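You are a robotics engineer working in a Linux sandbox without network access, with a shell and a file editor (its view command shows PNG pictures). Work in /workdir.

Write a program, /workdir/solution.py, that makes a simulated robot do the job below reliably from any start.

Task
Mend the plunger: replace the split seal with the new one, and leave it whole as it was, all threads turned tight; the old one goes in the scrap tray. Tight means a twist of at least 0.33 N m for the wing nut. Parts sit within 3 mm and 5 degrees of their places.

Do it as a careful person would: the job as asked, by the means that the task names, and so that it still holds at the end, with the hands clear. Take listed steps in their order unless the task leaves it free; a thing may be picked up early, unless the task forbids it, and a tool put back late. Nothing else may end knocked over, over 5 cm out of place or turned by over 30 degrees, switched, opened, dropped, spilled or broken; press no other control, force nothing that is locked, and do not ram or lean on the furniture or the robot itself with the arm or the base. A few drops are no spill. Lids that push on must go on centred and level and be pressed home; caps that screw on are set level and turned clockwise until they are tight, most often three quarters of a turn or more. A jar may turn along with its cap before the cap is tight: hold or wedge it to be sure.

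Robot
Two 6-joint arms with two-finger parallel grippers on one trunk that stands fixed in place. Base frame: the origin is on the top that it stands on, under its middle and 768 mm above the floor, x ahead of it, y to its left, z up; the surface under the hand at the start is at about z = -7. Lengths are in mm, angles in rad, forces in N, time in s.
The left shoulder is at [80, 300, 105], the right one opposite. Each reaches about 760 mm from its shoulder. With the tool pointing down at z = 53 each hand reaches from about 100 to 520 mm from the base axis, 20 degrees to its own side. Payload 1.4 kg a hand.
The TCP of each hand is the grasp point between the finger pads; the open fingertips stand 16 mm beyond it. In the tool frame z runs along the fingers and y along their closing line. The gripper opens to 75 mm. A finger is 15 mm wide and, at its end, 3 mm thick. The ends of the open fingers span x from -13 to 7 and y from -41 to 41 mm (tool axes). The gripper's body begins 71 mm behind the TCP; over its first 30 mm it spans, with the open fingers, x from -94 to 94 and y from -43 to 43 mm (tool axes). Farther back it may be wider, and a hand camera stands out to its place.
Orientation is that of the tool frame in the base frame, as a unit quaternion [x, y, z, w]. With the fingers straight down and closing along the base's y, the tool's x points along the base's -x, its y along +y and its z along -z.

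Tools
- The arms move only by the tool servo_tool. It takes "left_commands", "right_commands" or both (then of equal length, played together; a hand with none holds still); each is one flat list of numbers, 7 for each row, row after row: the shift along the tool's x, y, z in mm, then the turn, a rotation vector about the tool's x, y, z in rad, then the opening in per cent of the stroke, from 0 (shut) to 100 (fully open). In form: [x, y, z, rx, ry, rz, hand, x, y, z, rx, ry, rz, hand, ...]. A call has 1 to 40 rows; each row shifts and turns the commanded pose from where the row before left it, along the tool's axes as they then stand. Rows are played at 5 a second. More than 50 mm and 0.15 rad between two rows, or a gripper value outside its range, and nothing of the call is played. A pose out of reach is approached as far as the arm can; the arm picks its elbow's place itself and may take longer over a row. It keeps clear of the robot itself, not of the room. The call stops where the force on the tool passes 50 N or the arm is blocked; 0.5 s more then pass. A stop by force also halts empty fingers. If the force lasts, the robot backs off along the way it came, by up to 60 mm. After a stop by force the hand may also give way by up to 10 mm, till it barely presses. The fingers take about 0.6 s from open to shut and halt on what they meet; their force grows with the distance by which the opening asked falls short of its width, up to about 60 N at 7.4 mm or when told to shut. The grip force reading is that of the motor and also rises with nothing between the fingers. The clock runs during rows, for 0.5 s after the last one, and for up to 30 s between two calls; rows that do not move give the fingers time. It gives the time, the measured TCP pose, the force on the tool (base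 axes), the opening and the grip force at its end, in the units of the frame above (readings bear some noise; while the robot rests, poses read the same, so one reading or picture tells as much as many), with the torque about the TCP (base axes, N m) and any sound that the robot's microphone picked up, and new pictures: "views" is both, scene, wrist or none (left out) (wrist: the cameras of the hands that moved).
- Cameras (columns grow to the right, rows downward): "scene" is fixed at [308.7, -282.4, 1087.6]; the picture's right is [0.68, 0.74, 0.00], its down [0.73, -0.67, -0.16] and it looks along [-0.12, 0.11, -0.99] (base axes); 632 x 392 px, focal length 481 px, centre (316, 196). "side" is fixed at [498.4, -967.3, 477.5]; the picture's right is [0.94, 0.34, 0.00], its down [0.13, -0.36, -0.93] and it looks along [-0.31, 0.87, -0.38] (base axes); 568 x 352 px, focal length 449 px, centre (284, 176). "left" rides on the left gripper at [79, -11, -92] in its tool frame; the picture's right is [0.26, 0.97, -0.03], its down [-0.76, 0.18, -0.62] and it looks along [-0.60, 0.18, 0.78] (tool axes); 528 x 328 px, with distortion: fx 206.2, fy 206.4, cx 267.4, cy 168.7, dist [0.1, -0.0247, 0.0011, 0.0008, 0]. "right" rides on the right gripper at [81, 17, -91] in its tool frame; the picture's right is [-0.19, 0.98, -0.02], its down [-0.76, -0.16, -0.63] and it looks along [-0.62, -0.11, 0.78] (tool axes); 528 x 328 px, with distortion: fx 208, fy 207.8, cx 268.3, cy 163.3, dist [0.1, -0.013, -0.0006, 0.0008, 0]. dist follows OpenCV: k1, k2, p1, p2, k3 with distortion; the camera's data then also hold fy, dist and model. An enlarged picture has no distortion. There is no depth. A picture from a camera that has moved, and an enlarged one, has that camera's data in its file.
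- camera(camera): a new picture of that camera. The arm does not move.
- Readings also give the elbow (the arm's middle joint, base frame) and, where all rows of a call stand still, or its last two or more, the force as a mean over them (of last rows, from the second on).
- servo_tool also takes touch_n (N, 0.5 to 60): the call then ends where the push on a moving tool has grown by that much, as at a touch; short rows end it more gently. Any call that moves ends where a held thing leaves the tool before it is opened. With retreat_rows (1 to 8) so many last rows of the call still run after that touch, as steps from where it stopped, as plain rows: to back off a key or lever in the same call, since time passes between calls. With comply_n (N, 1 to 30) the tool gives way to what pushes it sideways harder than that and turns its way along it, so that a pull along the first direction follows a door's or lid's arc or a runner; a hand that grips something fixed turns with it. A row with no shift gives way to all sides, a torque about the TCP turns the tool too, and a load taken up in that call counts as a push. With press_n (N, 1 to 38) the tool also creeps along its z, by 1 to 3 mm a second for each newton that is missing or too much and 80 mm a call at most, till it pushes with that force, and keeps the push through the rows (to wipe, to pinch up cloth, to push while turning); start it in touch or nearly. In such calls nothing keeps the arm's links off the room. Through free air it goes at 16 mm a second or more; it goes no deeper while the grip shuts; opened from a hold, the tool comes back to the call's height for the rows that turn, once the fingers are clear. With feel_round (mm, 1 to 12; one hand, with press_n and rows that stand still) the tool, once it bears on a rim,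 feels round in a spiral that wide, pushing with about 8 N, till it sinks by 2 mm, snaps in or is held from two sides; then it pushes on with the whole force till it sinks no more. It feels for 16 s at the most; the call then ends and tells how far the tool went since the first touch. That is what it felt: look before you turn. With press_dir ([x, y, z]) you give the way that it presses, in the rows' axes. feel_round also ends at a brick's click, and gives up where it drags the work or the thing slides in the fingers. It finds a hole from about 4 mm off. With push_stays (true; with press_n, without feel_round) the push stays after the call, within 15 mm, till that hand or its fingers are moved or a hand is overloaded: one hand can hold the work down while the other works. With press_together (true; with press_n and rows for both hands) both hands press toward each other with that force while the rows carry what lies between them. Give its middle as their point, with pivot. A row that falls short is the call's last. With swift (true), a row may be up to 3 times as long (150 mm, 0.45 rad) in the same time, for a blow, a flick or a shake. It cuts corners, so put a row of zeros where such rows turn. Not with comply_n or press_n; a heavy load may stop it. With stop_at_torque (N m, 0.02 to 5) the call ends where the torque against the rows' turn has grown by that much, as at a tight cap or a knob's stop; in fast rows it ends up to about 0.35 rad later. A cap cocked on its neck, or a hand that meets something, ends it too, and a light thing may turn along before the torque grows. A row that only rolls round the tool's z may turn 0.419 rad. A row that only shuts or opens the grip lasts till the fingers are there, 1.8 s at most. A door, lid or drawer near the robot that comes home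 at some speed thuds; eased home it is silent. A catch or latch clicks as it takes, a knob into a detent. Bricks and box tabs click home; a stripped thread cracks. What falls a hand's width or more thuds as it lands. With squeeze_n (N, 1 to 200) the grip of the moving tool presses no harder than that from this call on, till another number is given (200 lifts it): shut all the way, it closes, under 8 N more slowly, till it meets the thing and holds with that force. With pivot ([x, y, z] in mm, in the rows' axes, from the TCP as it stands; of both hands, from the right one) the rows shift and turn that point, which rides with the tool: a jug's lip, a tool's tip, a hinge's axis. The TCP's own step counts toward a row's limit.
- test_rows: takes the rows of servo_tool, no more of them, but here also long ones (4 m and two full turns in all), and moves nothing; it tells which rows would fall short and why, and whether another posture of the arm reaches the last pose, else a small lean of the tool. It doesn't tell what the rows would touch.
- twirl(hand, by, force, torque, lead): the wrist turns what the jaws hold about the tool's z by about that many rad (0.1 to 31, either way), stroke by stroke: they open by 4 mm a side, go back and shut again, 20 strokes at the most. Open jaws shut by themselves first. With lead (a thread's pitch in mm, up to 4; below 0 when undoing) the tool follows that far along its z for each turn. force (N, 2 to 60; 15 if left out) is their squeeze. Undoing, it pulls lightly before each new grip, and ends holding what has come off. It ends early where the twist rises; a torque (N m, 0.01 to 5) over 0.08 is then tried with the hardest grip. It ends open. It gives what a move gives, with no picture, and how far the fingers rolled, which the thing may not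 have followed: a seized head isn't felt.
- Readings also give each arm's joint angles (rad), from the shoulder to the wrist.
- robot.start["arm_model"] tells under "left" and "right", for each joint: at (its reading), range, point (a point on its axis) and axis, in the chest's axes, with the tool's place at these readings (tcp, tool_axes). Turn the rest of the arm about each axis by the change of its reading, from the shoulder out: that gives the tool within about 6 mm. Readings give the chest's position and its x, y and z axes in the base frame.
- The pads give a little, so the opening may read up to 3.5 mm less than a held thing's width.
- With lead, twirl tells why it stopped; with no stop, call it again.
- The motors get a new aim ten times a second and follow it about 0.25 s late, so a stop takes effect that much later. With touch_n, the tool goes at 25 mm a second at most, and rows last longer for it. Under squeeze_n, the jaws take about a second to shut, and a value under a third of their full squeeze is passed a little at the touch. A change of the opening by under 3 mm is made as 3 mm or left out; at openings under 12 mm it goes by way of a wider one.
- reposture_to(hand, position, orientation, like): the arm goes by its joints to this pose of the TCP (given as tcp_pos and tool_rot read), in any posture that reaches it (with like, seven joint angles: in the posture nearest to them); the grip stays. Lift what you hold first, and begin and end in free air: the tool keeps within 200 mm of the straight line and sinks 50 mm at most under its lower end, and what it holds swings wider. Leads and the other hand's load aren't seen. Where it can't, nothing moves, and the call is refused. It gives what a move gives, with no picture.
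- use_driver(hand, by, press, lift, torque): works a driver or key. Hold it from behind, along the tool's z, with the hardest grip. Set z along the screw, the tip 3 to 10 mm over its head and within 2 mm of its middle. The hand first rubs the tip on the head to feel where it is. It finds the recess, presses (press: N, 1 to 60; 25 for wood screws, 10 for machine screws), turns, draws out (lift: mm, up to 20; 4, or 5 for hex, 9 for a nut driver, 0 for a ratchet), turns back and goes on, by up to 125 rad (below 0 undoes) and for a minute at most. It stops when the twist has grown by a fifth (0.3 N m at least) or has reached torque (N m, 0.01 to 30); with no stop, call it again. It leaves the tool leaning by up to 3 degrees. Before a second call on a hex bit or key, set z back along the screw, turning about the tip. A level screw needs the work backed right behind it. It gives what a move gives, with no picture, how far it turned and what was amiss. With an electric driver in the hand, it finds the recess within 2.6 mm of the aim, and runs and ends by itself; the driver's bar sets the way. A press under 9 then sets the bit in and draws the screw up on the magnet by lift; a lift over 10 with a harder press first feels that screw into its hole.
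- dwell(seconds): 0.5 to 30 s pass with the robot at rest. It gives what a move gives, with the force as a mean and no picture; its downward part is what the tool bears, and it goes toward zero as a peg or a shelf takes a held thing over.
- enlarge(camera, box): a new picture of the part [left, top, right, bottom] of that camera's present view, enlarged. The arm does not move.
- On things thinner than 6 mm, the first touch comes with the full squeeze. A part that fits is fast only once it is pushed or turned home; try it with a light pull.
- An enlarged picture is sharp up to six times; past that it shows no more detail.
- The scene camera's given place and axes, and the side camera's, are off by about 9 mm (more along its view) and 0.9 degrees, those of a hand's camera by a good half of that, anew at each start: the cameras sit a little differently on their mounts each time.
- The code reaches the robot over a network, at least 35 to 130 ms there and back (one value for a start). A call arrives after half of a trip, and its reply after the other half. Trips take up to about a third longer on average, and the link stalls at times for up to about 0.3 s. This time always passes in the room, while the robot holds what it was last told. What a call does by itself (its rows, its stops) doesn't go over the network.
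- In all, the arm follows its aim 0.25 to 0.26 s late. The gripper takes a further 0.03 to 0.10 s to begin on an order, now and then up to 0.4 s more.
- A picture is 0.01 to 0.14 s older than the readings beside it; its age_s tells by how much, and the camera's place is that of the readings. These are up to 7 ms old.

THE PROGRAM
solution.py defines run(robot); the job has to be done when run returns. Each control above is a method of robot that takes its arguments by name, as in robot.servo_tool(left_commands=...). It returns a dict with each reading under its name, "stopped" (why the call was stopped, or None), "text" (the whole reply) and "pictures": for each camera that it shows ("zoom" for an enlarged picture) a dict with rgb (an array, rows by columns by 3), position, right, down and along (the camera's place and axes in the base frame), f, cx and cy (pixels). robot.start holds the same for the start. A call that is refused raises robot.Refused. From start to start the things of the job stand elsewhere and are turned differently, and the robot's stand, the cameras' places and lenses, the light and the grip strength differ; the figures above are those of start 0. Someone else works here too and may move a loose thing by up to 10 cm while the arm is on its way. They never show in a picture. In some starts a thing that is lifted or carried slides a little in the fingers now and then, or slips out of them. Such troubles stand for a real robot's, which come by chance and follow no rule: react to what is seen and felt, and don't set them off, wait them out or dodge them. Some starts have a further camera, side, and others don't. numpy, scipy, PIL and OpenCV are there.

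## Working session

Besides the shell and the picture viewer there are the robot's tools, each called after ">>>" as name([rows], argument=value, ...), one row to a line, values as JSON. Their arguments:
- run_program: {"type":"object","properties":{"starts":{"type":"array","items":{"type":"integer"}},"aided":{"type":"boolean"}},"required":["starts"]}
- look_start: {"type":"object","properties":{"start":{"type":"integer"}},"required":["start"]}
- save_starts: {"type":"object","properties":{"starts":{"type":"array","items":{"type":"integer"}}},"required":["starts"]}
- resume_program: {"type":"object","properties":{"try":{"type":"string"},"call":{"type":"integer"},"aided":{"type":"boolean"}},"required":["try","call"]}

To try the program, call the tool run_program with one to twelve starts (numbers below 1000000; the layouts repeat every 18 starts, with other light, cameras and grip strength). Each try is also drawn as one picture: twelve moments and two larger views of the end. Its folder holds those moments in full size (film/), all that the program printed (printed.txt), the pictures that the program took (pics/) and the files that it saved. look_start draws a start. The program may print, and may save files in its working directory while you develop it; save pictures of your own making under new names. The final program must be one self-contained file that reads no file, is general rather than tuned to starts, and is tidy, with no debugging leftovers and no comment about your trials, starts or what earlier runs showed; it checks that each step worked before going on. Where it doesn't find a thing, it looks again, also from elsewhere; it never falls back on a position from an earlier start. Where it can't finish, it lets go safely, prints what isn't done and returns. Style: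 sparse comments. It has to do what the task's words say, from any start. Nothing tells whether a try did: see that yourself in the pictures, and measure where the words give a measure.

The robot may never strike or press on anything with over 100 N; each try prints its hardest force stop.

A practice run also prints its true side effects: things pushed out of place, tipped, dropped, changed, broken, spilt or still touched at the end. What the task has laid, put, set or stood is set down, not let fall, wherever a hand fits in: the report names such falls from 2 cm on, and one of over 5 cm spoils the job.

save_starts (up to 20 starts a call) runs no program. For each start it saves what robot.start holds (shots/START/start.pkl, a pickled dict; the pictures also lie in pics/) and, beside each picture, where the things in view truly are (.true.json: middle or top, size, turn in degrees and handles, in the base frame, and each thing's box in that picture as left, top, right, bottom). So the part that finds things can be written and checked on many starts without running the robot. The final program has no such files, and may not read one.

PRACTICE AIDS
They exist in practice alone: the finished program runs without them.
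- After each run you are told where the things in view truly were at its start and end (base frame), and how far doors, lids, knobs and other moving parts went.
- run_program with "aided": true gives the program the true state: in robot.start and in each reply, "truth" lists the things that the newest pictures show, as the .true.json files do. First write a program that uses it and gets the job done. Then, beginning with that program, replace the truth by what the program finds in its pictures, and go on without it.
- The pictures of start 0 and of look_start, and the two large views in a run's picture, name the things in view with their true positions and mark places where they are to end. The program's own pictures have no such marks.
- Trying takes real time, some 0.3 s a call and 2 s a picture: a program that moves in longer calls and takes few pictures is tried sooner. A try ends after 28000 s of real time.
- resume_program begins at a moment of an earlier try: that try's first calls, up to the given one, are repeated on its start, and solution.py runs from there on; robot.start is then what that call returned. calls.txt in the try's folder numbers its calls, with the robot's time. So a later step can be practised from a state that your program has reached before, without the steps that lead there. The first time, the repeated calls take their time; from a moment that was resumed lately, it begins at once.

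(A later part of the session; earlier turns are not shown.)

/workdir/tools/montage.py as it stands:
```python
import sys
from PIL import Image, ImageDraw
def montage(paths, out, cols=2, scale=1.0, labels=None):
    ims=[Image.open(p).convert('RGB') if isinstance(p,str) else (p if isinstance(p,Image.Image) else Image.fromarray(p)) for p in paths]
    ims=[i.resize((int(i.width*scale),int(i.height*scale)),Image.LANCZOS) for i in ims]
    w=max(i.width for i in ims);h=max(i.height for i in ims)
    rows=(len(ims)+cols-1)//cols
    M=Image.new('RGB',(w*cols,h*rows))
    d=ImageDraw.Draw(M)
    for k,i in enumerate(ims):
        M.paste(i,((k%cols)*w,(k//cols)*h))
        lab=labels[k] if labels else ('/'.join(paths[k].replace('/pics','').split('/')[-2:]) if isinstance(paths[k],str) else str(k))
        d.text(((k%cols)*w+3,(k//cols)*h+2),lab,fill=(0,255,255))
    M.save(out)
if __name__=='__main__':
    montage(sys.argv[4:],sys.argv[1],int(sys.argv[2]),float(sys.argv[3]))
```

```bash
cd /workdir && cat tools/ev.sh; for s in 101 31 24 83 22; do echo == $s; grep -nE "STEP|TROUBLE|DROP|ERROR" runs/025_start$s/log.txt | cut -c1-110; done; grep -c ERROR runs/025_start*/log.txt
```

```text
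# ev.sh RUN from to : events only (with call numbers)
awk -v a=$2 -v b=$3 '/^   #/{n=substr($1,2)+0; next} n>=a&&n<=b{print n, $0}' /workdir/runs/$1/log.txt | sed -E 's/(\[|[ -])([0-9]+)\.[0-9]*(\]| +-?[0-9]+\.[0-9]*\]| +-?[0-9]+\.[0-9]* +-?[0-9]+\.[0-9]* *\])/\1\2\3/g; s/\.0([],])/\1/g; s/recognise /rec /; s/HandCamera/hand/; s/ +/ /g' | cut -c1-${4:-150}
== 101
2:STEP find the plunger and the scrap tray
10:STEP measure the plunger
32:STEP find the new seal
33:STEP take the wing nut off
141:STEP take the follower off
167:STEP put the split seal in the scrap tray
183:DROP split seal [229.62 105.54 132.53]
190:TROUBLE the split seal has slipped
221:DROP split seal [240.51 109.64  29.51]
232:STEP fit the new seal
248:DROP new seal [ 49.96 189.33  84.56]
251:TROUBLE the new seal has slipped
287:DROP new seal [ -0.02  -0.57 104.72]
305:STEP put the follower back
349:DROP follower [ 0.35  0.25 94.29]
372:DROP follower [-0.98  0.08 94.57]
388:TROUBLE the follower is not on the plunger
487:STEP screw the wing nut tight
492:TROUBLE the wing nut is not where it should lie
529:DROP wing nut [ -0.27  -1.76 108.99]
620:STEP withdraw the hand
== 31
2:STEP find the plunger and the scrap tray
10:STEP measure the plunger
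32:STEP find the new seal
33:STEP take the wing nut off
144:DROP wing nut [ 32.82 305.39  24.34]
152:STEP take the follower off
177:STEP put the split seal in the scrap tray
211:STEP fit the new seal
231:DROP new seal [  0.67  -0.93 171.5 ]
234:TROUBLE the new seal has slipped
277:STEP put the follower back
291:TROUBLE the follower has slipped
335:STEP screw the wing nut tight
351:DROP wing nut [ 60.62 122.56 173.34]
354:TROUBLE the wing nut has slipped
378:TROUBLE the fingers missed the wing nut
395:TROUBLE the wing nut is not in the fingers as it should be
438:TROUBLE the wing nut is not where it should lie
469:TROUBLE the wing nut does not go onto the stud
601:STEP withdraw the hand
== 24
2:STEP find the plunger and the scrap tray
6:STEP measure the plunger
28:STEP find the new seal
29:STEP take the wing nut off
121:DROP wing nut [ -1.77  -1.77 170.33]
124:TROUBLE the wing nut has slipped
158:TROUBLE the fingers missed the wing nut
166:TROUBLE the place is out of the arm's reach
169:TROUBLE the place is out of the arm's reach
172:TROUBLE the place is out of the arm's reach
175:TROUBLE the place is out of the arm's reach
178:TROUBLE the place is out of the arm's reach
181:TROUBLE the place is out of the arm's reach
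== 83
2:STEP find the plunger and the scrap tray
10:STEP measure the plunger
32:STEP find the new seal
33:STEP take the wing nut off
136:STEP take the follower off
151:DROP follower [ -0.5   -1.52 136.36]
154:TROUBLE the follower has slipped
189:STEP put the split seal in the scrap tray
222:STEP fit the new seal
267:DROP new seal [ -0.66  -1.13 121.2 ]
272:TROUBLE the new seal has slipped
312:STEP put the follower back
340:STEP screw the wing nut tight
358:DROP wing nut [-12.95  36.97 170.63]
361:TROUBLE the wing nut has slipped
398:DROP wing nut [-34.16 136.84  34.15]
403:TROUBLE the wing nut has slipped
415:TROUBLE the place is out of the arm's reach
418:TROUBLE the place is out of the arm's reach
421:TROUBLE the place is out of the arm's reach
424:TROUBLE the place is out of the arm's reach
427:TROUBLE the place is out of the arm's reach
430:TROUBLE the place is out of the arm's reach
== 22
2:STEP find the plunger and the scrap tray
10:STEP measure the plunger
32:STEP find the new seal
33:STEP take the wing nut off
175:STEP take the follower off
204:STEP put the split seal in the scrap tray
218:DROP split seal [ 40.86 177.92  92.2 ]
225:TROUBLE the split seal has slipped
272:STEP fit the new seal
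307:STEP put the follower back
312:TROUBLE the follower is not where it should lie
332:DROP follower [ 92.63 -75.4  178.11]
335:TROUBLE the follower has slipped
376:STEP screw the wing nut tight
393:DROP wing nut [  50.74 -160.83  101.96]
397:TROUBLE the wing nut has slipped
428:TROUBLE the fingers missed the wing nut
445:TROUBLE the fingers missed the wing nut
485:DROP wing nut [  52.41 -157.57   18.13]
579:TROUBLE the wing nut cannot be stood up
857:TROUBLE the wing nut does not go down to its seat
875:TROUBLE the wing nut does not go onto the stud
1026:STEP withdraw the hand
runs/025_start101/log.txt:0
runs/025_start18/log.txt:0
runs/025_start22/log.txt:0
runs/025_start23/log.txt:0
runs/025_start24/log.txt:0
runs/025_start25/log.txt:0
runs/025_start27/log.txt:0
runs/025_start31/log.txt:0
runs/025_start32/log.txt:0
runs/025_start33/log.txt:0
runs/025_start34/log.txt:0
runs/025_start83/log.txt:0
```

```bash
cd /workdir && sed -n 275,312p runs/025_start101/log.txt | cut -c1-230; ls runs/025_start101/*.jpg | sed -n 1,400p | xargs -n1 basename | awk -F_ '$2>=215 && $2<=420' | tr '\n' ' '
```

```text
   #250 t=399 settle<pick_up n=1 p=[409.1 303.2  12.7] roll=6 err=[0.2 0.0 -1.1 | 0.1 0.2 0.1] F=[1.3 0.3 0. ] T=[ 0.02 -0.02 -0.02] w=64.8 g=0.1   
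   #251 t=400 settle<pick_up n=1 p=[408.7 302.7  12.7] roll=6 err=[-0.1 -0.5 -1.1 | 0.0 0.3 -0.0] F=[-1.6 -0.5 -1.3] T=[ 0.01 -0.02 -0.01] w=64.8 g=0.1   
   #252 t=401 jaws<close_on n=2 p=[408.3 301.8  13.6] roll=6 err=[-0.5 -1.4 -0.2 | 0.0 -0.1 -0.0] F=[-1.5 -0.5 -0.6] T=[ 0.04  0.03 -0.05] w=46.9 g=37.2 {'squeeze_n': 40.0}  
   #253 t=403 rise<pick_up n=5 p=[407.5 302.5  36.7] roll=6 err=[-1.2 -0.6 -2.1 | 0.0 0.3 0.1] F=[ 0.9  0.4 -0.9] T=[ 0.01 -0.03 -0.03] w=46.9 g=37.0   
held new seal [-1.0 -1.7 0.2 | -0.1 -0.6 -0.0] tilt 0 0.98 TRUE [418.0, 297.0, 29.0] t0
choose [357.03 108.88 117.58] 0 0 15
travel [357.03 108.88 124.58] 259 20
   #257 t=408 travel<centre_over_stud n=20 p=[357.2 108.5 126.7] roll=0 err=[0.3 -0.2 2.2 | -0.2 -0.2 0.4] F=[0.9 0.3 1.2] T=[ 0.    0.01 -0.02] w=46.9 g=36.7   
inspect new seal in the hand [-0.5 -0.5 0.1 | -0.0 -0.1 0.1] 0.91 0.84 off seat [0.8 0.2 52.4 | 0.0 -0.3 -40.4] tilt 0 TRUE [363.0, 106.0, 119.0] t0
   #259 t=409 settle<centre_over_stud n=1 p=[356.7 108.6 117.1] roll=0 err=[0.3 0.3 -0.7 | 0.1 0.1 0.0] F=[-4.   2.5 -1.3] T=[-0.03  0.   -0.04] w=46.9 g=37.0   
   #260 t=410 settle<centre_over_stud n=1 p=[356.2 108.4 117.4] roll=1 err=[-0.2 0.2 -0.4 | 0.1 0.2 0.1] F=[-0.5  0.5 -0.1] T=[-0.01 -0.03 -0.04] w=46.9 g=37.5   
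   #261 t=412 rise<push_home n=6 p=[356.4 108.5  99.9] roll=1 err=[0.0 0.3 -0.6 | 0.2 0.1 0.1] F=[ 1.  -0.2  0.3] T=[0.04 0.02 0.01] w=46.9 g=37.0   
DROP new seal [ -0.02  -0.57 104.72]
   #262 t=413 rise<push_home n=3 p=[356.5 108.8  99.6] roll=1 err=[0.1 0.6 -0.9 | 0.0 0.0 0.1] F=[ 1.1 -1.1 -0.5] T=[ 0.    0.02 -0.01] w=57.0 g=0.1   
   #263 t=416 rise<push_home n=13 p=[355.4 108.7  78.3] roll=1 err=[-1.1 0.5 6.6 | 0.0 -0.1 0.1] F=[ 2.8 -2.6  5.7] T=[ 0.03  0.04 -0.01] w=47.1 g=33.5   
   #264 t=417 rise<push_home n=3 p=[355.5 109.1  77.8] roll=1 err=[-0.9 1.0 12.2 | -0.2 -0.3 0.1] F=[ 2.8 -0.9  8.7] T=[-0.11  0.12  0.04] w=47.1 g=34.4   
   #265 t=418 rise<push_home n=3 p=[355.9 109.8  77.4] roll=0 err=[-0.5 1.8 17.8 | -0.4 -0.7 0.1] F=[ 2.8 -2.1 12.9] T=[ 0.14  0.25 -0.01] w=47.1 g=34.6   
   #266 t=420 rise<push_home n=3 p=[355.4 109.3  77.2] roll=0 err=[-1.0 1.4 23.7 | -0.6 -1.0 0.0] F=[ 3.6 -1.5 12.3] T=[0.1  0.24 0.01] w=47.1 g=34.2   
   #267 t=421 rise<push_home n=3 p=[355.5 108.9  76.7] roll=1 err=[-0.9 1.2 29.3 | -0.9 -1.4 0.1] F=[ 3.4 -1.1 15. ] T=[0.03 0.31 0.02] w=47.1 g=34.2   
   #268 t=422 rise<push_home n=3 p=[355.4 109.   76.1] roll=1 err=[-0.8 1.4 34.8 | -1.3 -2.0 0.0] F=[-0.5  1.6 16.1] T=[-0.01  0.27  0.03] w=47.1 g=34.5   
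   #269 t=423 rise<push_home n=3 p=[355.  108.8  75.7] roll=1 err=[-1.2 1.3 40.4 | -1.4 -2.0 0.0] F=[ 0.7 -0.6 19.5] T=[0.07 0.14 0.01] w=47.1 g=34.0   
   #270 t=424 rise<push_home n=3 p=[354.9 108.9  75.2] roll=1 err=[-1.3 1.4 46.0 | -1.6 -2.3 0.0] F=[ 0.9 -0.3 21.5] T=[ 0.3   0.05 -0.04] w=47.1 g=34.2   
pushed 0.8420129216541312 45.46946520972881 [ 0.9 -0.3 21.5]
   #271 t=426 rise<push_home n=6 p=[355.1 108.5  77.8] roll=1 err=[-0.6 0.8 12.9 | -0.9 -1.2 0.0] F=[-4.4  3.8  3. ] T=[-0.06 -0.08 -0.03] w=47.1 g=34.7   
   #272 t=427 jaws<let_go n=2 p=[355.2 108.2  71.3] roll=1 err=[-0.4 0.4 6.2 | -0.3 -0.6 0.0] F=[-0.3  0.1  1.2] T=[0.   0.03 0.  ] w=61.0 g=0.1   
   #273 t=430 rise<over_post n=9 p=[354.5 108.3 116.7] roll=1 err=[-1.0 0.5 0.7 | -0.0 -0.2 0.0] F=[-1.3  1.4 -1.6] T=[-0.02 -0.01 -0.01] w=61.0 g=0.0   
choose [356.43 109.09 115.92] 0 2 15
travel [356.43 109.09 115.92] 12 2
   #276 t=431 travel<over_post n=2 p=[355.5 108.9 116.4] roll=0 err=[-0.9 -0.1 0.4 | 0.2 -0.1 0.2] F=[-2.2  1.9 -2.3] T=[ 0.   -0.04  0.  ] w=75.0 g=0.0   
inspect new seal on the post [-0.6 0.5 0.1 | -0.1 -0.0 0.1] 0.96 0.95 off seat [-0.0 0.0 1.1 | -0.0 0.0 0.0] tilt 0 TRUE [363.0, 106.0, 67.0] t1
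STEP put the follower back
choose [169.11  74.58  24.86] 2 57 123
travel [169.11  74.58  54.52] 171 13
   #280 t=435 travel<pick_up n=13 p=[169.8  73.7  54.5] roll=1 err=[0.8 -0.8 -0.1 | 0.2 0.1 -0.1] F=[0.3 0.5 0.8] T=[ 0.02 -0.01  0.  ] w=43.0 g=0.0   
recognise HandCamera follower [167.73  73.43   6.89] tilt 0 0.86 0.86 TRUE [177.0, 73.0, 9.0] t0
choose [167.84  73.46  24.54] -4 73 125
   #283 t=438 pick_up<take n=2 p=[168.8  73.   43.9] roll=-4 err=[1.1 -0.5 1.8 | -0.4 -0.2 0.2] F=[ 0.1 -0.7  2. ] T=[0.05 0.01 0.03] w=43.0 g=0.1   
   #284 t=439 settle<pick_up n=2 p=[167.6  74.2  26. ] roll=-3 err=[-0.2 0.8 1.5 | -0.3 -0.1 0.2] F=[ 1.2 -0.2  0.7] T=[ 0.04 -0.01 -0.02] w=43.0 g=0.1   
v038_215_sight.jpg v039_221_held.jpg v040_233_inspect.jpg v041_237_marks.jpg v042_238_sight.jpg v043_242_sight.jpg v044_254_held.jpg v045_258_inspect.jpg v046_277_inspect.jpg v047_281_sight.jpg v048_288_held.jpg v049_292_inspect.jpg v050_299_inspect.jpg v051_312_inspect.jpg v052_328_inspect.jpg v053_349_inspect.jpg v054_354_inspect.jpg v055_361_inspect.jpg v056_365_marks.jpg v057_366_sight.jpg v058_367_sight.jpg v059_368_sight.jpg v060_369_sight.jpg v061_370_sight.jpg v062_371_sight.jpg v063_375_marks.jpg v064_376_sight.jpg v065_377_sight.jpg v066_378_sight.jpg v067_379_sight.jpg v068_380_sight.jpg v069_381_sight.jpg v070_385_marks.jpg v071_386_sight.jpg v072_387_sight.jpg v073_388_sight.jpg v074_389_sight.jpg v075_390_sight.jpg v076_391_sight.jpg v077_395_marks.jpg v078_396_sight.jpg v079_397_sight.jpg v080_398_sight.jpg v081_399_sight.jpg v082_400_sight.jpg v083_401_sight.jpg v084_405_marks.jpg v085_406_sight.jpg v086_407_sight.jpg v087_408_sight.jpg v088_409_sight.jpg v089_410_sight.jpg v090_411_sight.jpg v091_415_marks.jpg v092_416_sight.jpg v093_417_sight.jpg v094_418_sight.jpg v095_419_sight.jpg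 v096_420_sight.jpg 
```

```bash
cd /workdir && sed -n 318,392p runs/025_start101/log.txt | cut -c1-200 | sed -E 's/ T=\[[^]]*\]//'; sh tools/ev.sh 025_start101 420 480
```

```text
travel [356.82 108.95 132.99] 318 22
   #291 t=449 travel<centre_over_stud n=22 p=[356.  106.6 131.2] roll=0 err=[-0.7 -2.3 -1.7 | -0.1 -0.2 -0.2] F=[ 0.3  1.3 -1.3] w=24.1 g=34.4   
inspect follower in the hand [0.3 0.2 0.1 | 0.6 0.3 0.1] 0.94 0.88 off seat [-1.0 -2.6 45.1 | -0.1 -0.3 4.2] tilt 0 TRUE [362.0, 103.0, 119.0] t0
   #293 t=450 settle<centre_over_stud n=1 p=[357.  107.9 123.8] roll=-0 err=[-0.2 -1.1 -2.4 | 0.2 0.2 -0.1] F=[ 5.  -4.5  0.9] w=24.1 g=33.8   
   #294 t=451 settle<centre_over_stud n=1 p=[357.4 109.7 122.9] roll=-0 err=[0.4 0.7 -3.3 | 0.4 0.2 -0.1] F=[ 0.1  0.1 -1.6] w=24.1 g=33.6   
   #295 t=452 settle<centre_over_stud n=1 p=[357.7 109.7 126.4] roll=-1 err=[0.5 0.8 0.2 | 0.3 0.1 -0.1] F=[-2.6  0.6 -3.8] w=24.1 g=34.0   
   #296 t=453 settle<centre_over_stud n=1 p=[357.7 109.5 126.4] roll=-0 err=[0.6 0.6 0.2 | 0.3 0.0 -0.1] F=[ 0.3 -0.2 -0.2] w=24.1 g=34.4   
   #297 t=453 settle<centre_over_stud n=1 p=[357.2 108.1 125.8] roll=-0 err=[0.0 -0.9 -0.4 | -0.0 0.1 0.0] F=[ 3.7 -3.1  1.1] w=24.1 g=34.7   
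   #298 t=454 settle<centre_over_stud n=1 p=[357.1 109.  125.6] roll=-0 err=[-0.0 0.2 -0.6 | -0.1 0.3 0.0] F=[ 1.  -1.2 -1.1] w=24.1 g=33.6   
inspect follower in the hand [-0.1 0.0 0.3 | 0.4 0.4 0.0] 0.93 0.91 off seat [0.4 -0.2 39.2 | -0.4 -0.0 4.3] tilt 0 TRUE [363.0, 106.0, 113.0] t0
   #300 t=455 settle<centre_over_stud n=1 p=[357.1 109.  125.7] roll=-0 err=[0.3 0.1 -0.8 | -0.1 0.3 0.0] F=[ 1.2 -0.4 -0.6] w=24.1 g=34.6   
   #301 t=456 settle<centre_over_stud n=1 p=[356.8 109.2 127.4] roll=-0 err=[0.1 0.3 1.0 | -0.1 0.2 0.1] F=[ 0.6 -0.9 -0.8] w=24.1 g=34.2   
   #302 t=457 settle<centre_over_stud n=1 p=[356.5 108.7 127.3] roll=-0 err=[-0.3 -0.2 0.9 | -0.1 0.2 0.1] F=[ 0.8 -0.3 -0.2] w=24.1 g=33.7   
   #303 t=458 settle<centre_over_stud n=1 p=[356.6 108.9 126.6] roll=-0 err=[-0.1 -0.1 0.2 | -0.0 -0.2 0.0] F=[ 1.8 -1.2 -0.5] w=24.1 g=34.0   
   #304 t=461 rise<push_home n=15 p=[356.2 109.   85.5] roll=-0 err=[-0.4 0.2 2.3 | -0.0 -0.2 0.1] F=[ 2.9 -2.5  2.3] w=24.1 g=34.2   
   #305 t=462 rise<push_home n=3 p=[356.1 109.1  85.3] roll=-0 err=[-0.5 0.5 8.2 | -0.3 -0.6 0.0] F=[ 2.6 -2.1  4.8] w=24.1 g=34.1   
pushed -1.0179954336438684 8.129428419950926 [ 2.6 -2.1  4.8]
   #306 t=463 rise<push_home n=1 p=[355.3 108.8  85.6] roll=-0 err=[-1.1 0.2 3.3 | -0.2 -0.4 0.0] F=[-2.   0.3 -1.3] w=24.1 g=34.8   
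   #307 t=464 jaws<let_go n=2 p=[355.8 107.8  87.9] roll=0 err=[-0.7 -0.8 5.7 | -0.6 -0.6 0.0] F=[-0.9  0.3 -0.1] w=51.2 g=0.0   
   #308 t=466 rise<over_post n=6 p=[355.5 108.3 118.7] roll=-0 err=[-0.8 -0.2 2.9 | -0.6 -0.2 0.0] F=[-4.9  3.5 -2.6] w=51.2 g=0.0   
choose [356.43 109.09 115.92] 0 0 15
travel [356.43 109.09 115.92] 12 2
   #311 t=468 travel<over_post n=2 p=[355.5 110.2 117.8] roll=-0 err=[-0.8 1.2 1.9 | -0.5 -0.3 0.0] F=[-4.8  2.6 -1.6] w=75.0 g=0.1   
inspect follower on the post [-0.3 1.3 -1.1 | -0.2 -0.3 0.4] 0.87 0.93 off seat [-0.0 0.0 2.2 | 0.0 -0.0 -0.0] tilt 0 TRUE [363.0, 106.0, 73.0] t0
   #313 t=470 jaws<grip_on_post n=2 p=[355.3 110.1 118.7] roll=-0 err=[-0.5 0.4 1.7 | -0.1 -0.4 -0.1] F=[-0.9  0.6 -0.6] w=35.0 g=0.0   
   #314 t=471 settle<grip_on_post n=3 p=[355.8 110.   90.2] roll=-0 err=[-0.3 -0.2 1.5 | -0.1 -0.4 -0.2] F=[ 1.7 -2.   0.9] w=35.0 g=0.0   
   #315 t=472 settle<grip_on_post n=1 p=[355.8 110.5  89.5] roll=0 err=[-0.3 0.3 0.8 | -0.1 -0.3 0.2] F=[-0.6  0.8  1. ] w=35.0 g=0.1   
   #316 t=473 settle<grip_on_post n=1 p=[355.6 110.1  89.5] roll=0 err=[-0.6 -0.1 0.7 | -0.1 -0.3 0.1] F=[-0.2  0.7 -0.1] w=35.0 g=0.1   
   #317 t=474 settle<grip_on_post n=1 p=[356.  110.2  89. ] roll=0 err=[-0.2 -0.1 0.2 | -0.1 -0.3 0.0] F=[-1.5  1.2 -1.1] w=35.0 g=0.0   
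   #318 t=475 jaws<close_on n=2 p=[356.6 109.6  89.7] roll=-0 err=[0.4 -0.6 0.9 | -0.1 -0.2 -0.2] F=[-1.9  0.7  0.3] w=24.1 g=34.6 {'squeeze_n': 40.0}  
   #319 t=476 rise<push_home n=2 p=[356.8 109.3  89.5] roll=-0 err=[0.7 -0.8 5.9 | -0.2 -0.2 -0.2] F=[0.9 0.4 2.1] w=24.1 g=34.4   
DROP follower [ 0.35  0.25 94.29]
   #320 t=478 rise<push_home n=3 p=[355.8 110.   85.6] roll=-0 err=[-0.2 -0.2 2.0 | -0.1 -0.2 -0.2] F=[-1.3  0.9  0. ] w=34.2 g=0.0   
   #321 t=480 rise<push_home n=6 p=[356.1 109.4  84.8] roll=-0 err=[0.0 -0.6 7.2 | -0.4 -0.3 -0.2] F=[ 3.3 -1.4  7. ] w=24.1 g=34.3   
pushed -2.7757703549264363 7.158482252179525 [ 3.3 -1.4  7. ]
   #322 t=481 rise<push_home n=1 p=[356.2 109.9  84.9] roll=-0 err=[0.3 -0.1 3.1 | -0.4 -0.3 -0.1] F=[-1.   0.6  2. ] w=24.1 g=34.1   
   #323 t=482 jaws<let_go n=2 p=[356.4 109.7  86.1] roll=-0 err=[0.5 -0.3 4.3 | -0.3 -0.3 -0.2] F=[-0.9 -0.5  1.3] w=51.2 g=0.1   
   #324 t=484 rise<over_post n=6 p=[355.6 110.4 116.1] roll=-0 err=[-0.2 0.3 0.1 | 0.1 0.1 -0.2] F=[-2.8  1.6 -2.1] w=51.2 g=0.0   
choose [356.43 109.09 115.92] 0 0 15
travel [356.43 109.09 115.92] 12 2
   #327 t=485 travel<over_post n=2 p=[356.8 109.6 116.7] roll=-0 err=[0.5 0.6 0.7 | -0.0 -0.1 -0.1] F=[-0.9  1.5 -0.3] w=75.0 g=0.0   
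inspect follower on the post [-1.0 0.4 -1.0 | -0.2 -0.2 0.1] 0.87 0.88 off seat [-0.0 0.0 2.5 | -0.0 0.0 0.0] tilt 0 TRUE [363.0, 106.0, 73.0] t0
   #329 t=487 jaws<grip_on_post n=2 p=[356.9 109.1 117. ] roll=-0 err=[0.3 -0.2 0.7 | -0.0 -0.2 0.1] F=[0.4 0.7 0. ] w=35.5 g=0.0   
   #330 t=489 settle<grip_on_post n=3 p=[357.  109.7  88. ] roll=0 err=[1.5 0.2 -1.1 | 0.1 -0.1 0.2] F=[ 4.3 -1.6  1.8] w=35.5 g=0.0   
   #331 t=489 settle<grip_on_post n=1 p=[355.4 109.4  88.1] roll=0 err=[-0.0 -0.1 -1.2 | 0.1 0.0 0.1] F=[ 1.2 -0.2 -0.7] w=35.5 g=0.1   
   #332 t=490 settle<grip_on_post n=1 p=[355.2 109.1  88.1] roll=0 err=[-0.3 -0.3 -1.1 | 0.1 0.1 0.1] F=[ 1.3 -0.8  0.2] w=35.5 g=0.1   
   #333 t=491 settle<grip_on_post n=1 p=[355.1 110.1  89.6] roll=-0 err=[-0.3 0.6 0.3 | 0.1 0.0 0.0] F=[-2.3  1.6 -2.1] w=35.5 g=0.0   
   #334 t=492 settle<grip_on_post n=1 p=[354.8 109.3  89.8] roll=0 err=[-0.6 -0.1 0.5 | -0.0 0.0 0.0] F=[ 0.   0.1 -0.9] w=35.5 g=0.0   
   #335 t=492 settle<grip_on_post n=1 p=[355.  109.6  89.7] roll=-0 err=[-0.4 0.1 0.4 | -0.0 0.0 0.0] F=[-0.5  0.3 -0.6] w=35.5 g=0.1   
   #336 t=494 jaws<close_on n=2 p=[355.7 108.8  90.9] roll=-0 err=[0.3 -0.6 1.6 | -0.0 0.0 -0.1] F=[0.6 0.4 0. ] w=24.1 g=38.4 {'squeeze_n': 40.0}  
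   #337 t=495 rise<push_home n=2 p=[356.  108.5  90.6] roll=-0 err=[0.6 -0.8 6.9 | -0.0 -0.1 -0.1] F=[ 3.6 -2.2  6.1] w=24.1 g=37.9   
   #338 t=496 rise<push_home n=3 p=[355.6 108.6  90.2] roll=-0 err=[0.2 -0.6 12.6 | -0.5 -0.7 -0.1] F=[ 2.4 -1.7  6.6] w=24.1 g=38.0   
   #339 t=497 rise<push_home n=3 p=[355.6 109.1  89.9] roll=-0 err=[0.2 0.0 18.3 | -0.6 -1.0 -0.1] F=[ 2.8 -1.6 10.3] w=24.0 g=38.4   
   #340 t=498 rise<push_home n=1 p=[355.4 109.2  89.8] roll=0 err=[0.1 0.2 20.3 | -1.0 -1.3 0.0] F=[ 2.3 -1.2 10.7] w=24.0 g=38.1   
DROP follower [-0.98  0.08 94.57]
   #341 t=500 rise<push_home n=3 p=[357.  108.1  84.4] roll=0 err=[1.7 -0.9 14.9 | -0.8 -1.0 0.0] F=[1.7 0.2 8. ] w=34.0 g=0.0   
   #342 t=502 rise<push_home n=5 p=[356.3 108.7  81.1] roll=-0 err=[1.1 -0.3 15.6 | -0.9 -1.3 -0.2] F=[ 1.2 -1.7  7.2] w=24.1 g=32.9   
pushed -7.2117719213758065 15.34407283551505 [ 1.2 -1.7  7.2]
   #343 t=503 rise<push_home n=3 p=[355.  109.   82.3] roll=-0 err=[-0.0 -0.1 4.4 | -0.5 -0.7 -0.2] F=[-1.6  1.6 -2.3] w=24.1 g=33.1   
   #344 t=508 jaws<let_go n=2 p=[355.1 108.7  82.3] roll=-0 err=[0.1 -0.4 4.4 | -0.5 -0.7 -0.2] F=[-1.7  1.6  1.3] w=34.2 g=0.1   
   #345 t=510 rise<over_post n=7 p=[356.3 108.  111.5] roll=-0 err=[1.5 -1.0 -4.3 | -0.0 -0.1 -0.1] F=[-0.3  0.6 -2. ] w=34.2 g=0.0   
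choose [356.43 109.09 115.92] 0 0 15
travel [356.43 109.09 115.92] 12 2
   #348 t=512 travel<over_post n=2 p=[357.2 106.8 115.5] roll=0 err=[0.8 -2.2 -0.4 | -0.3 -0.1 -0.2] F=[ 4.7 -2.4  0. ] w=34.3 g=0.1   
inspect follower on the post [-0.9 0.4 0.7 | -0.5 -0.1 -0.0] 0.60 0.80 off seat [0.7 -2.0 31.7 | 1.1 0.6 -0.0] tilt 1 TRUE [363.0, 105.0, 106.0] t1
   #350 t=514 rise<over_post n=5 p=[357.6 107.5 139.5] roll=-0 err=[0.9 -0.1 -0.8 | -0.1 0.1 -0.2] F=[ 1.8 -0.9 -0.5] w=34.3 g=0.1   
choose [356.43 109.09 140.25] 0 17 15
travel [356.43 109.09 140.25] 12 2
   #353 t=515 travel<over_post n=2 p=[357.3 108.9 138.6] roll=-0 err=[1.1 -0.1 -1.7 | -0.2 0.3 -0.3] F=[ 1.4 -1.1 -0.6] w=34.3 g=0.0   
inspect follower on the post [0.0 1.2 1.2 | -0.2 0.1 0.1] 0.68 0.42 off seat [0.0 0.2 38.2 | 0.0 0.0 0.0] tilt 0 TRUE [362.0, 106.0, 128.0] t1
TROUBLE the follower is not on the plunger
   #355 t=518 recover<attempt n=1 p=[356.4 109.1 136.8] roll=-0 err=[-0.8 0.3 -1.9 | 0.2 0.2 0.0] F=[ 1.2  0.  -1. ] w=34.3 g=0.1   
   #356 t=519 rise<recover n=1 p=[356.8 108.3 141.1] roll=-0 err=[-0.4 -0.5 -0.7 | -0.1 -0.1 0.0] F=[-0.5  0.  -0.9] w=34.3 g=0.0   
   #357 t=520 rise<over_post n=1 p=[356.9 108.3 141.2] roll=-0 err=[-0.3 -0.4 -0.6 | -0.1 -0.1 0.0] F=[-0.9  1.1 -2.1] w=34.3 g=0.1   
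choose [356.43 109.09 141.37] 0 17 15
424 rec hand follower [382 203.97 5.93] tilt 1 0.69 0.69 TRUE [390, 200, 12] t0
424 rec hand follower [447 -40. 6.43] tilt 0 0.00 0.00 TRUE [390, 200, 12] t0
424 rec hand follower [394 72.89 16.91] tilt 61 0.24 0.45 TRUE [390, 200, 12] t0
424 rec hand follower [395 -27.5 6.43] tilt 0 0.00 0.00 TRUE [390, 200, 12] t0
424 rec hand follower [530 -86.31 13.08] tilt 97 0.08 0.36 TRUE [390, 200, 12] t0
424 rec hand follower [350 72.65 12.22] tilt 54 0.10 0.47 TRUE [390, 200, 12] t0
424 choose [382 204.18 23.57] 17 200 146
424 travel [382 204.18 53.33] 362 30
434 rec hand follower [380 203.95 7.93] tilt 0 0.85 0.85 TRUE [390, 200, 12] t0
434 choose [380 204.05 25.58] 22 119 137
441 held follower [-0.6 -0.2 0.4 | 0 0.0 -0] tilt 1 0.96 TRUE [389, 199, 32] t1
441 choose [357 108.77 126.22] 0 0 15
441 travel [357 108.77 133.22] 281 18
445 inspect follower in the hand [-0.7 0.3 0.9 | -0 0.2 -0] 0.67 0.89 off seat [1.3 -0.6 44.0 | 0 -0.0 -38.9] tilt 0 TRUE [364, 106, 118] t0
451 pushed -4.288714309570189 4.242794620747503 [ 1 -0.7 0.3]
454 choose [356 109.09 115.92] 0 1 15
454 travel [356 109.09 115.92] 12 2
457 inspect follower on the post [-1.1 -0.6 -0.3 | -0 0.0 -0] 0.65 0.89 off seat [0.0 0.0 0.0 | 0 0.0 0] tilt 0 TRUE [363, 106, 70] t0
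457 STEP screw the wing nut tight
457 choose [325 243.55 12.62] 0 264 6
457 travel [325 243.55 47.55] 106 14
461 rec hand wing nut [368 215.38 4.51] tilt 0 0.43 0.43 TRUE [276, 217, 7] t0
461 TROUBLE the wing nut is not where it should lie
464 choose [233 400.1 176.2 ] 0 217 38
464 travel [233 400.1 176.2 ] 90 15
467 rec Scene wing nut [375 197.81 14.3 ] tilt 108 0.19 0.32 TRUE [276, 217, 7] t0
467 rec Scene wing nut [267 219.92 3.41] tilt 0 0.80 0.80 TRUE [276, 217, 7] t0
467 choose [267 219.91 13. ] 5 401 6
467 travel [267 219.91 47.88] 159 12
473 rec hand wing nut [266 220.67 3.2 ] tilt 0 0.87 0.87 TRUE [276, 217, 7] t0
473 choose [266 220.67 12.79] 6 278 6
480 held wing nut [-1.5 0.5 0.1 | -0 -0.2 0] tilt 0 1.00 TRUE [276, 218, 29] t0
480 choose [356 110.31 111.98] 105 0 15
480 travel [356 110.31 118.98] 467 25
```

```bash
cd /workdir && python3 tools/montage.py /tmp/m.png 3 1 runs/025_start101/v04{6,9}_*.jpg runs/025_start101/v05{0,1,2,3,4,5}_*.jpg $(ls runs/025_start101/v*_inspect.jpg | awk -F_ '$3>420' | head -4)
```

```text
(no output)
```

View /tmp/m.png

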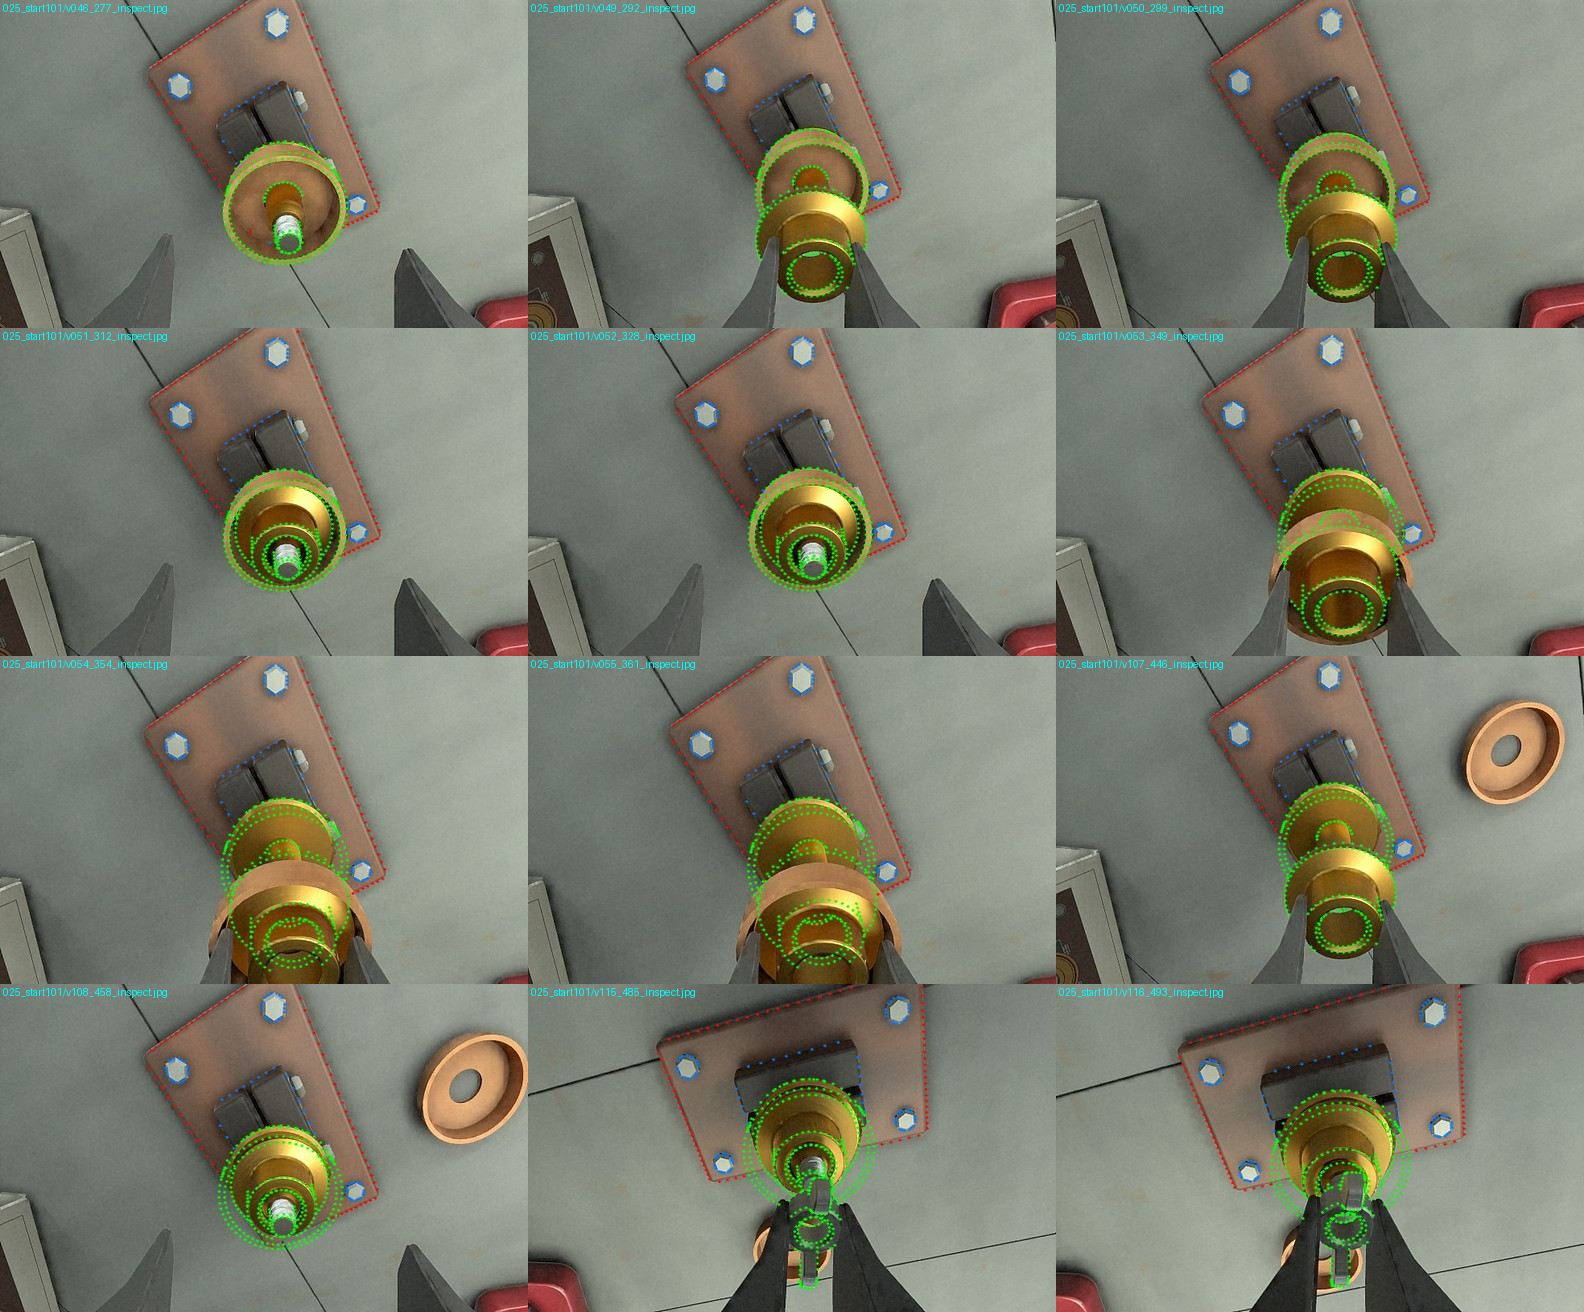

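```bash
cd /workdir && for d in runs/023_start* runs/024_start* runs/025_start*; do echo -n "$(basename $d) "; awk '/^STEP/{s=$0} /^learnt/{h=$0} /^inspect (follower|new seal|split seal|wing nut) on the post/{ i=index($0,"off seat ["); split(substr($0,i+10),a," "); k=$2; if (k=="wing") { if(!n0) n0=a[3]; n1=a[3]} else r[k]=r[k] " " a[3]} END{print "nut",n0,n1,"| F",r["follower"],"| old",r["split"],"| new",r["new"]}' $d/log.txt; done | cut -c1-130
```

```text
023_start1 nut 2.7 0.1 | F  0.3 0.4 | old  0.1 | new  1.7 2.4 2.0 2.4 3.3 3.4 3.6 4.1 4.2 4.6 4.5 4.3 4.5 4.6 3.7 -0.0
023_start13 nut 1.7 -0.4 | F  0.4 -0.2 | old  1.6 | new  -0.7
023_start14 nut -0.3 -0.2 | F  0.1 -0.7 | old  -0.2 | new  -1.0
023_start16 nut 0.3 0.2 | F  0.2 0.6 | old  -0.1 | new  0.3
023_start17 nut 0.8 0.1 | F  0.1 0.3 | old  2.9 | new  -0.5
023_start2 nut -0.3 0.2 | F  0.2 0.9 | old  0.2 | new  1.5 1.0
023_start4 nut -0.3 -0.0 | F  0.4 0.5 | old  -0.0 | new  -0.7
023_start47 nut 0.4 -0.1 | F  0.3 0.4 | old  1.5 | new  1.0
023_start6 nut 0.8 -0.1 | F  0.3 0.8 | old  2.7 | new  1.5 1.3
023_start7 nut 1.9 0.3 | F  0.4 1.0 | old  7.6 | new  -0.8
023_start8 nut 1.0 -0.4 | F  0.1 -0.3 | old  1.2 | new  -0.6
023_start9 nut 0.4 0.7 | F  0.2 0.8 0.3 0.9 | old  0.1 | new  -0.2
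024_start18 nut 1.8 1.2 | F  0.3 0.8 | old  0.0 | new  0.0
024_start19 nut 2.6 0.8 | F  0.3 0.4 0.1 1.3 | old  0.0 | new  23.9 24.0 24.0 0.0
024_start20 nut 0.6 0.6 | F  0.2 1.1 | old  4.6 | new  0.0
024_start21 nut 0.6 0.0 | F  0.3 0.2 | old  0.0 | new  0.0
024_start23 nut 0.5 7.0 | F  0.5 | old  4.0 | new  2.7
024_start25 nut 1.9 0.0 | F  0.2 9.7 1.4 1.3 | old  10.8 | new  0.0
024_start26 nut 1.1 0.0 | F  0.5 0.5 | old  0.0 | new  0.0 0.0
024_start28 nut 1.7 0.2 | F  0.5 0.2 0.6 | old  0.9 | new  1.1 0.0
024_start30 nut 0.1 1.0 | F  0.2 0.4 0.3 1.0 | old  2.4 | new  0.0
024_start31 nut 1.7 7.6 | F  0.5 5.6 | old  4.1 | new  0.9 0.0
024_start33 nut 1.6 9.7 | F  0.0 | old  24.8 | new 
024_start35 nut 0.5 0.0 | F  0.3 1.1 | old  5.8 | new  0.0
025_start101 nut 0.5 0.0 | F  0.2 2.2 2.5 31.7 38.2 37.2 0.0 | old  0.0 0.0 | new  1.1 1.1
025_start18 nut 1.8 0.9 | F  0.3 0.1 0.1 0.9 0.6 1.4 | old  5.3 2.7 | new  0.0
025_start22 nut 0.3 0.6 | F  0.2 2.4 1.3 | old  7.6 0.0 | new  0.0
025_start23 nut 0.1 0.2 | F  0.4 1.0 0.6 20.5 20.5 8.7 9.8 0.0 | old  19.2 | new  25.3 25.3 25.3 1.4
025_start24 nut 0.9 0.0 | F  | old  | new 
025_start25 nut 2.0 0.9 | F  0.2 0.0 0.2 | old  17.6 | new  0.3 0.0 0.0
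025_start27 nut 0.2 0.0 | F  0.3 5.7 0.2 | old  0.4 1.2 | new  0.0 0.0
025_start31 nut 1.8 0.0 | F  0.5 0.8 | old  6.0 | new  20.6 20.6 21.6 1.3
025_start32 nut 0.4 0.0 | F  0.2 0.6 | old  0.1 | new  0.0
025_start33 nut 1.7 0.4 | F  0.0 1.2 | old  3.5 0.0 | new  0.0
025_start34 nut 0.6 0.0 | F  0.2 2.6 0.8 | old  0.0 0.0 1.5 | new  0.1
025_start83 nut 0.6 0.0 | F  0.1 4.0 2.2 0.6 | old  4.1 | new  18.8 18.7 18.8 0.2
```

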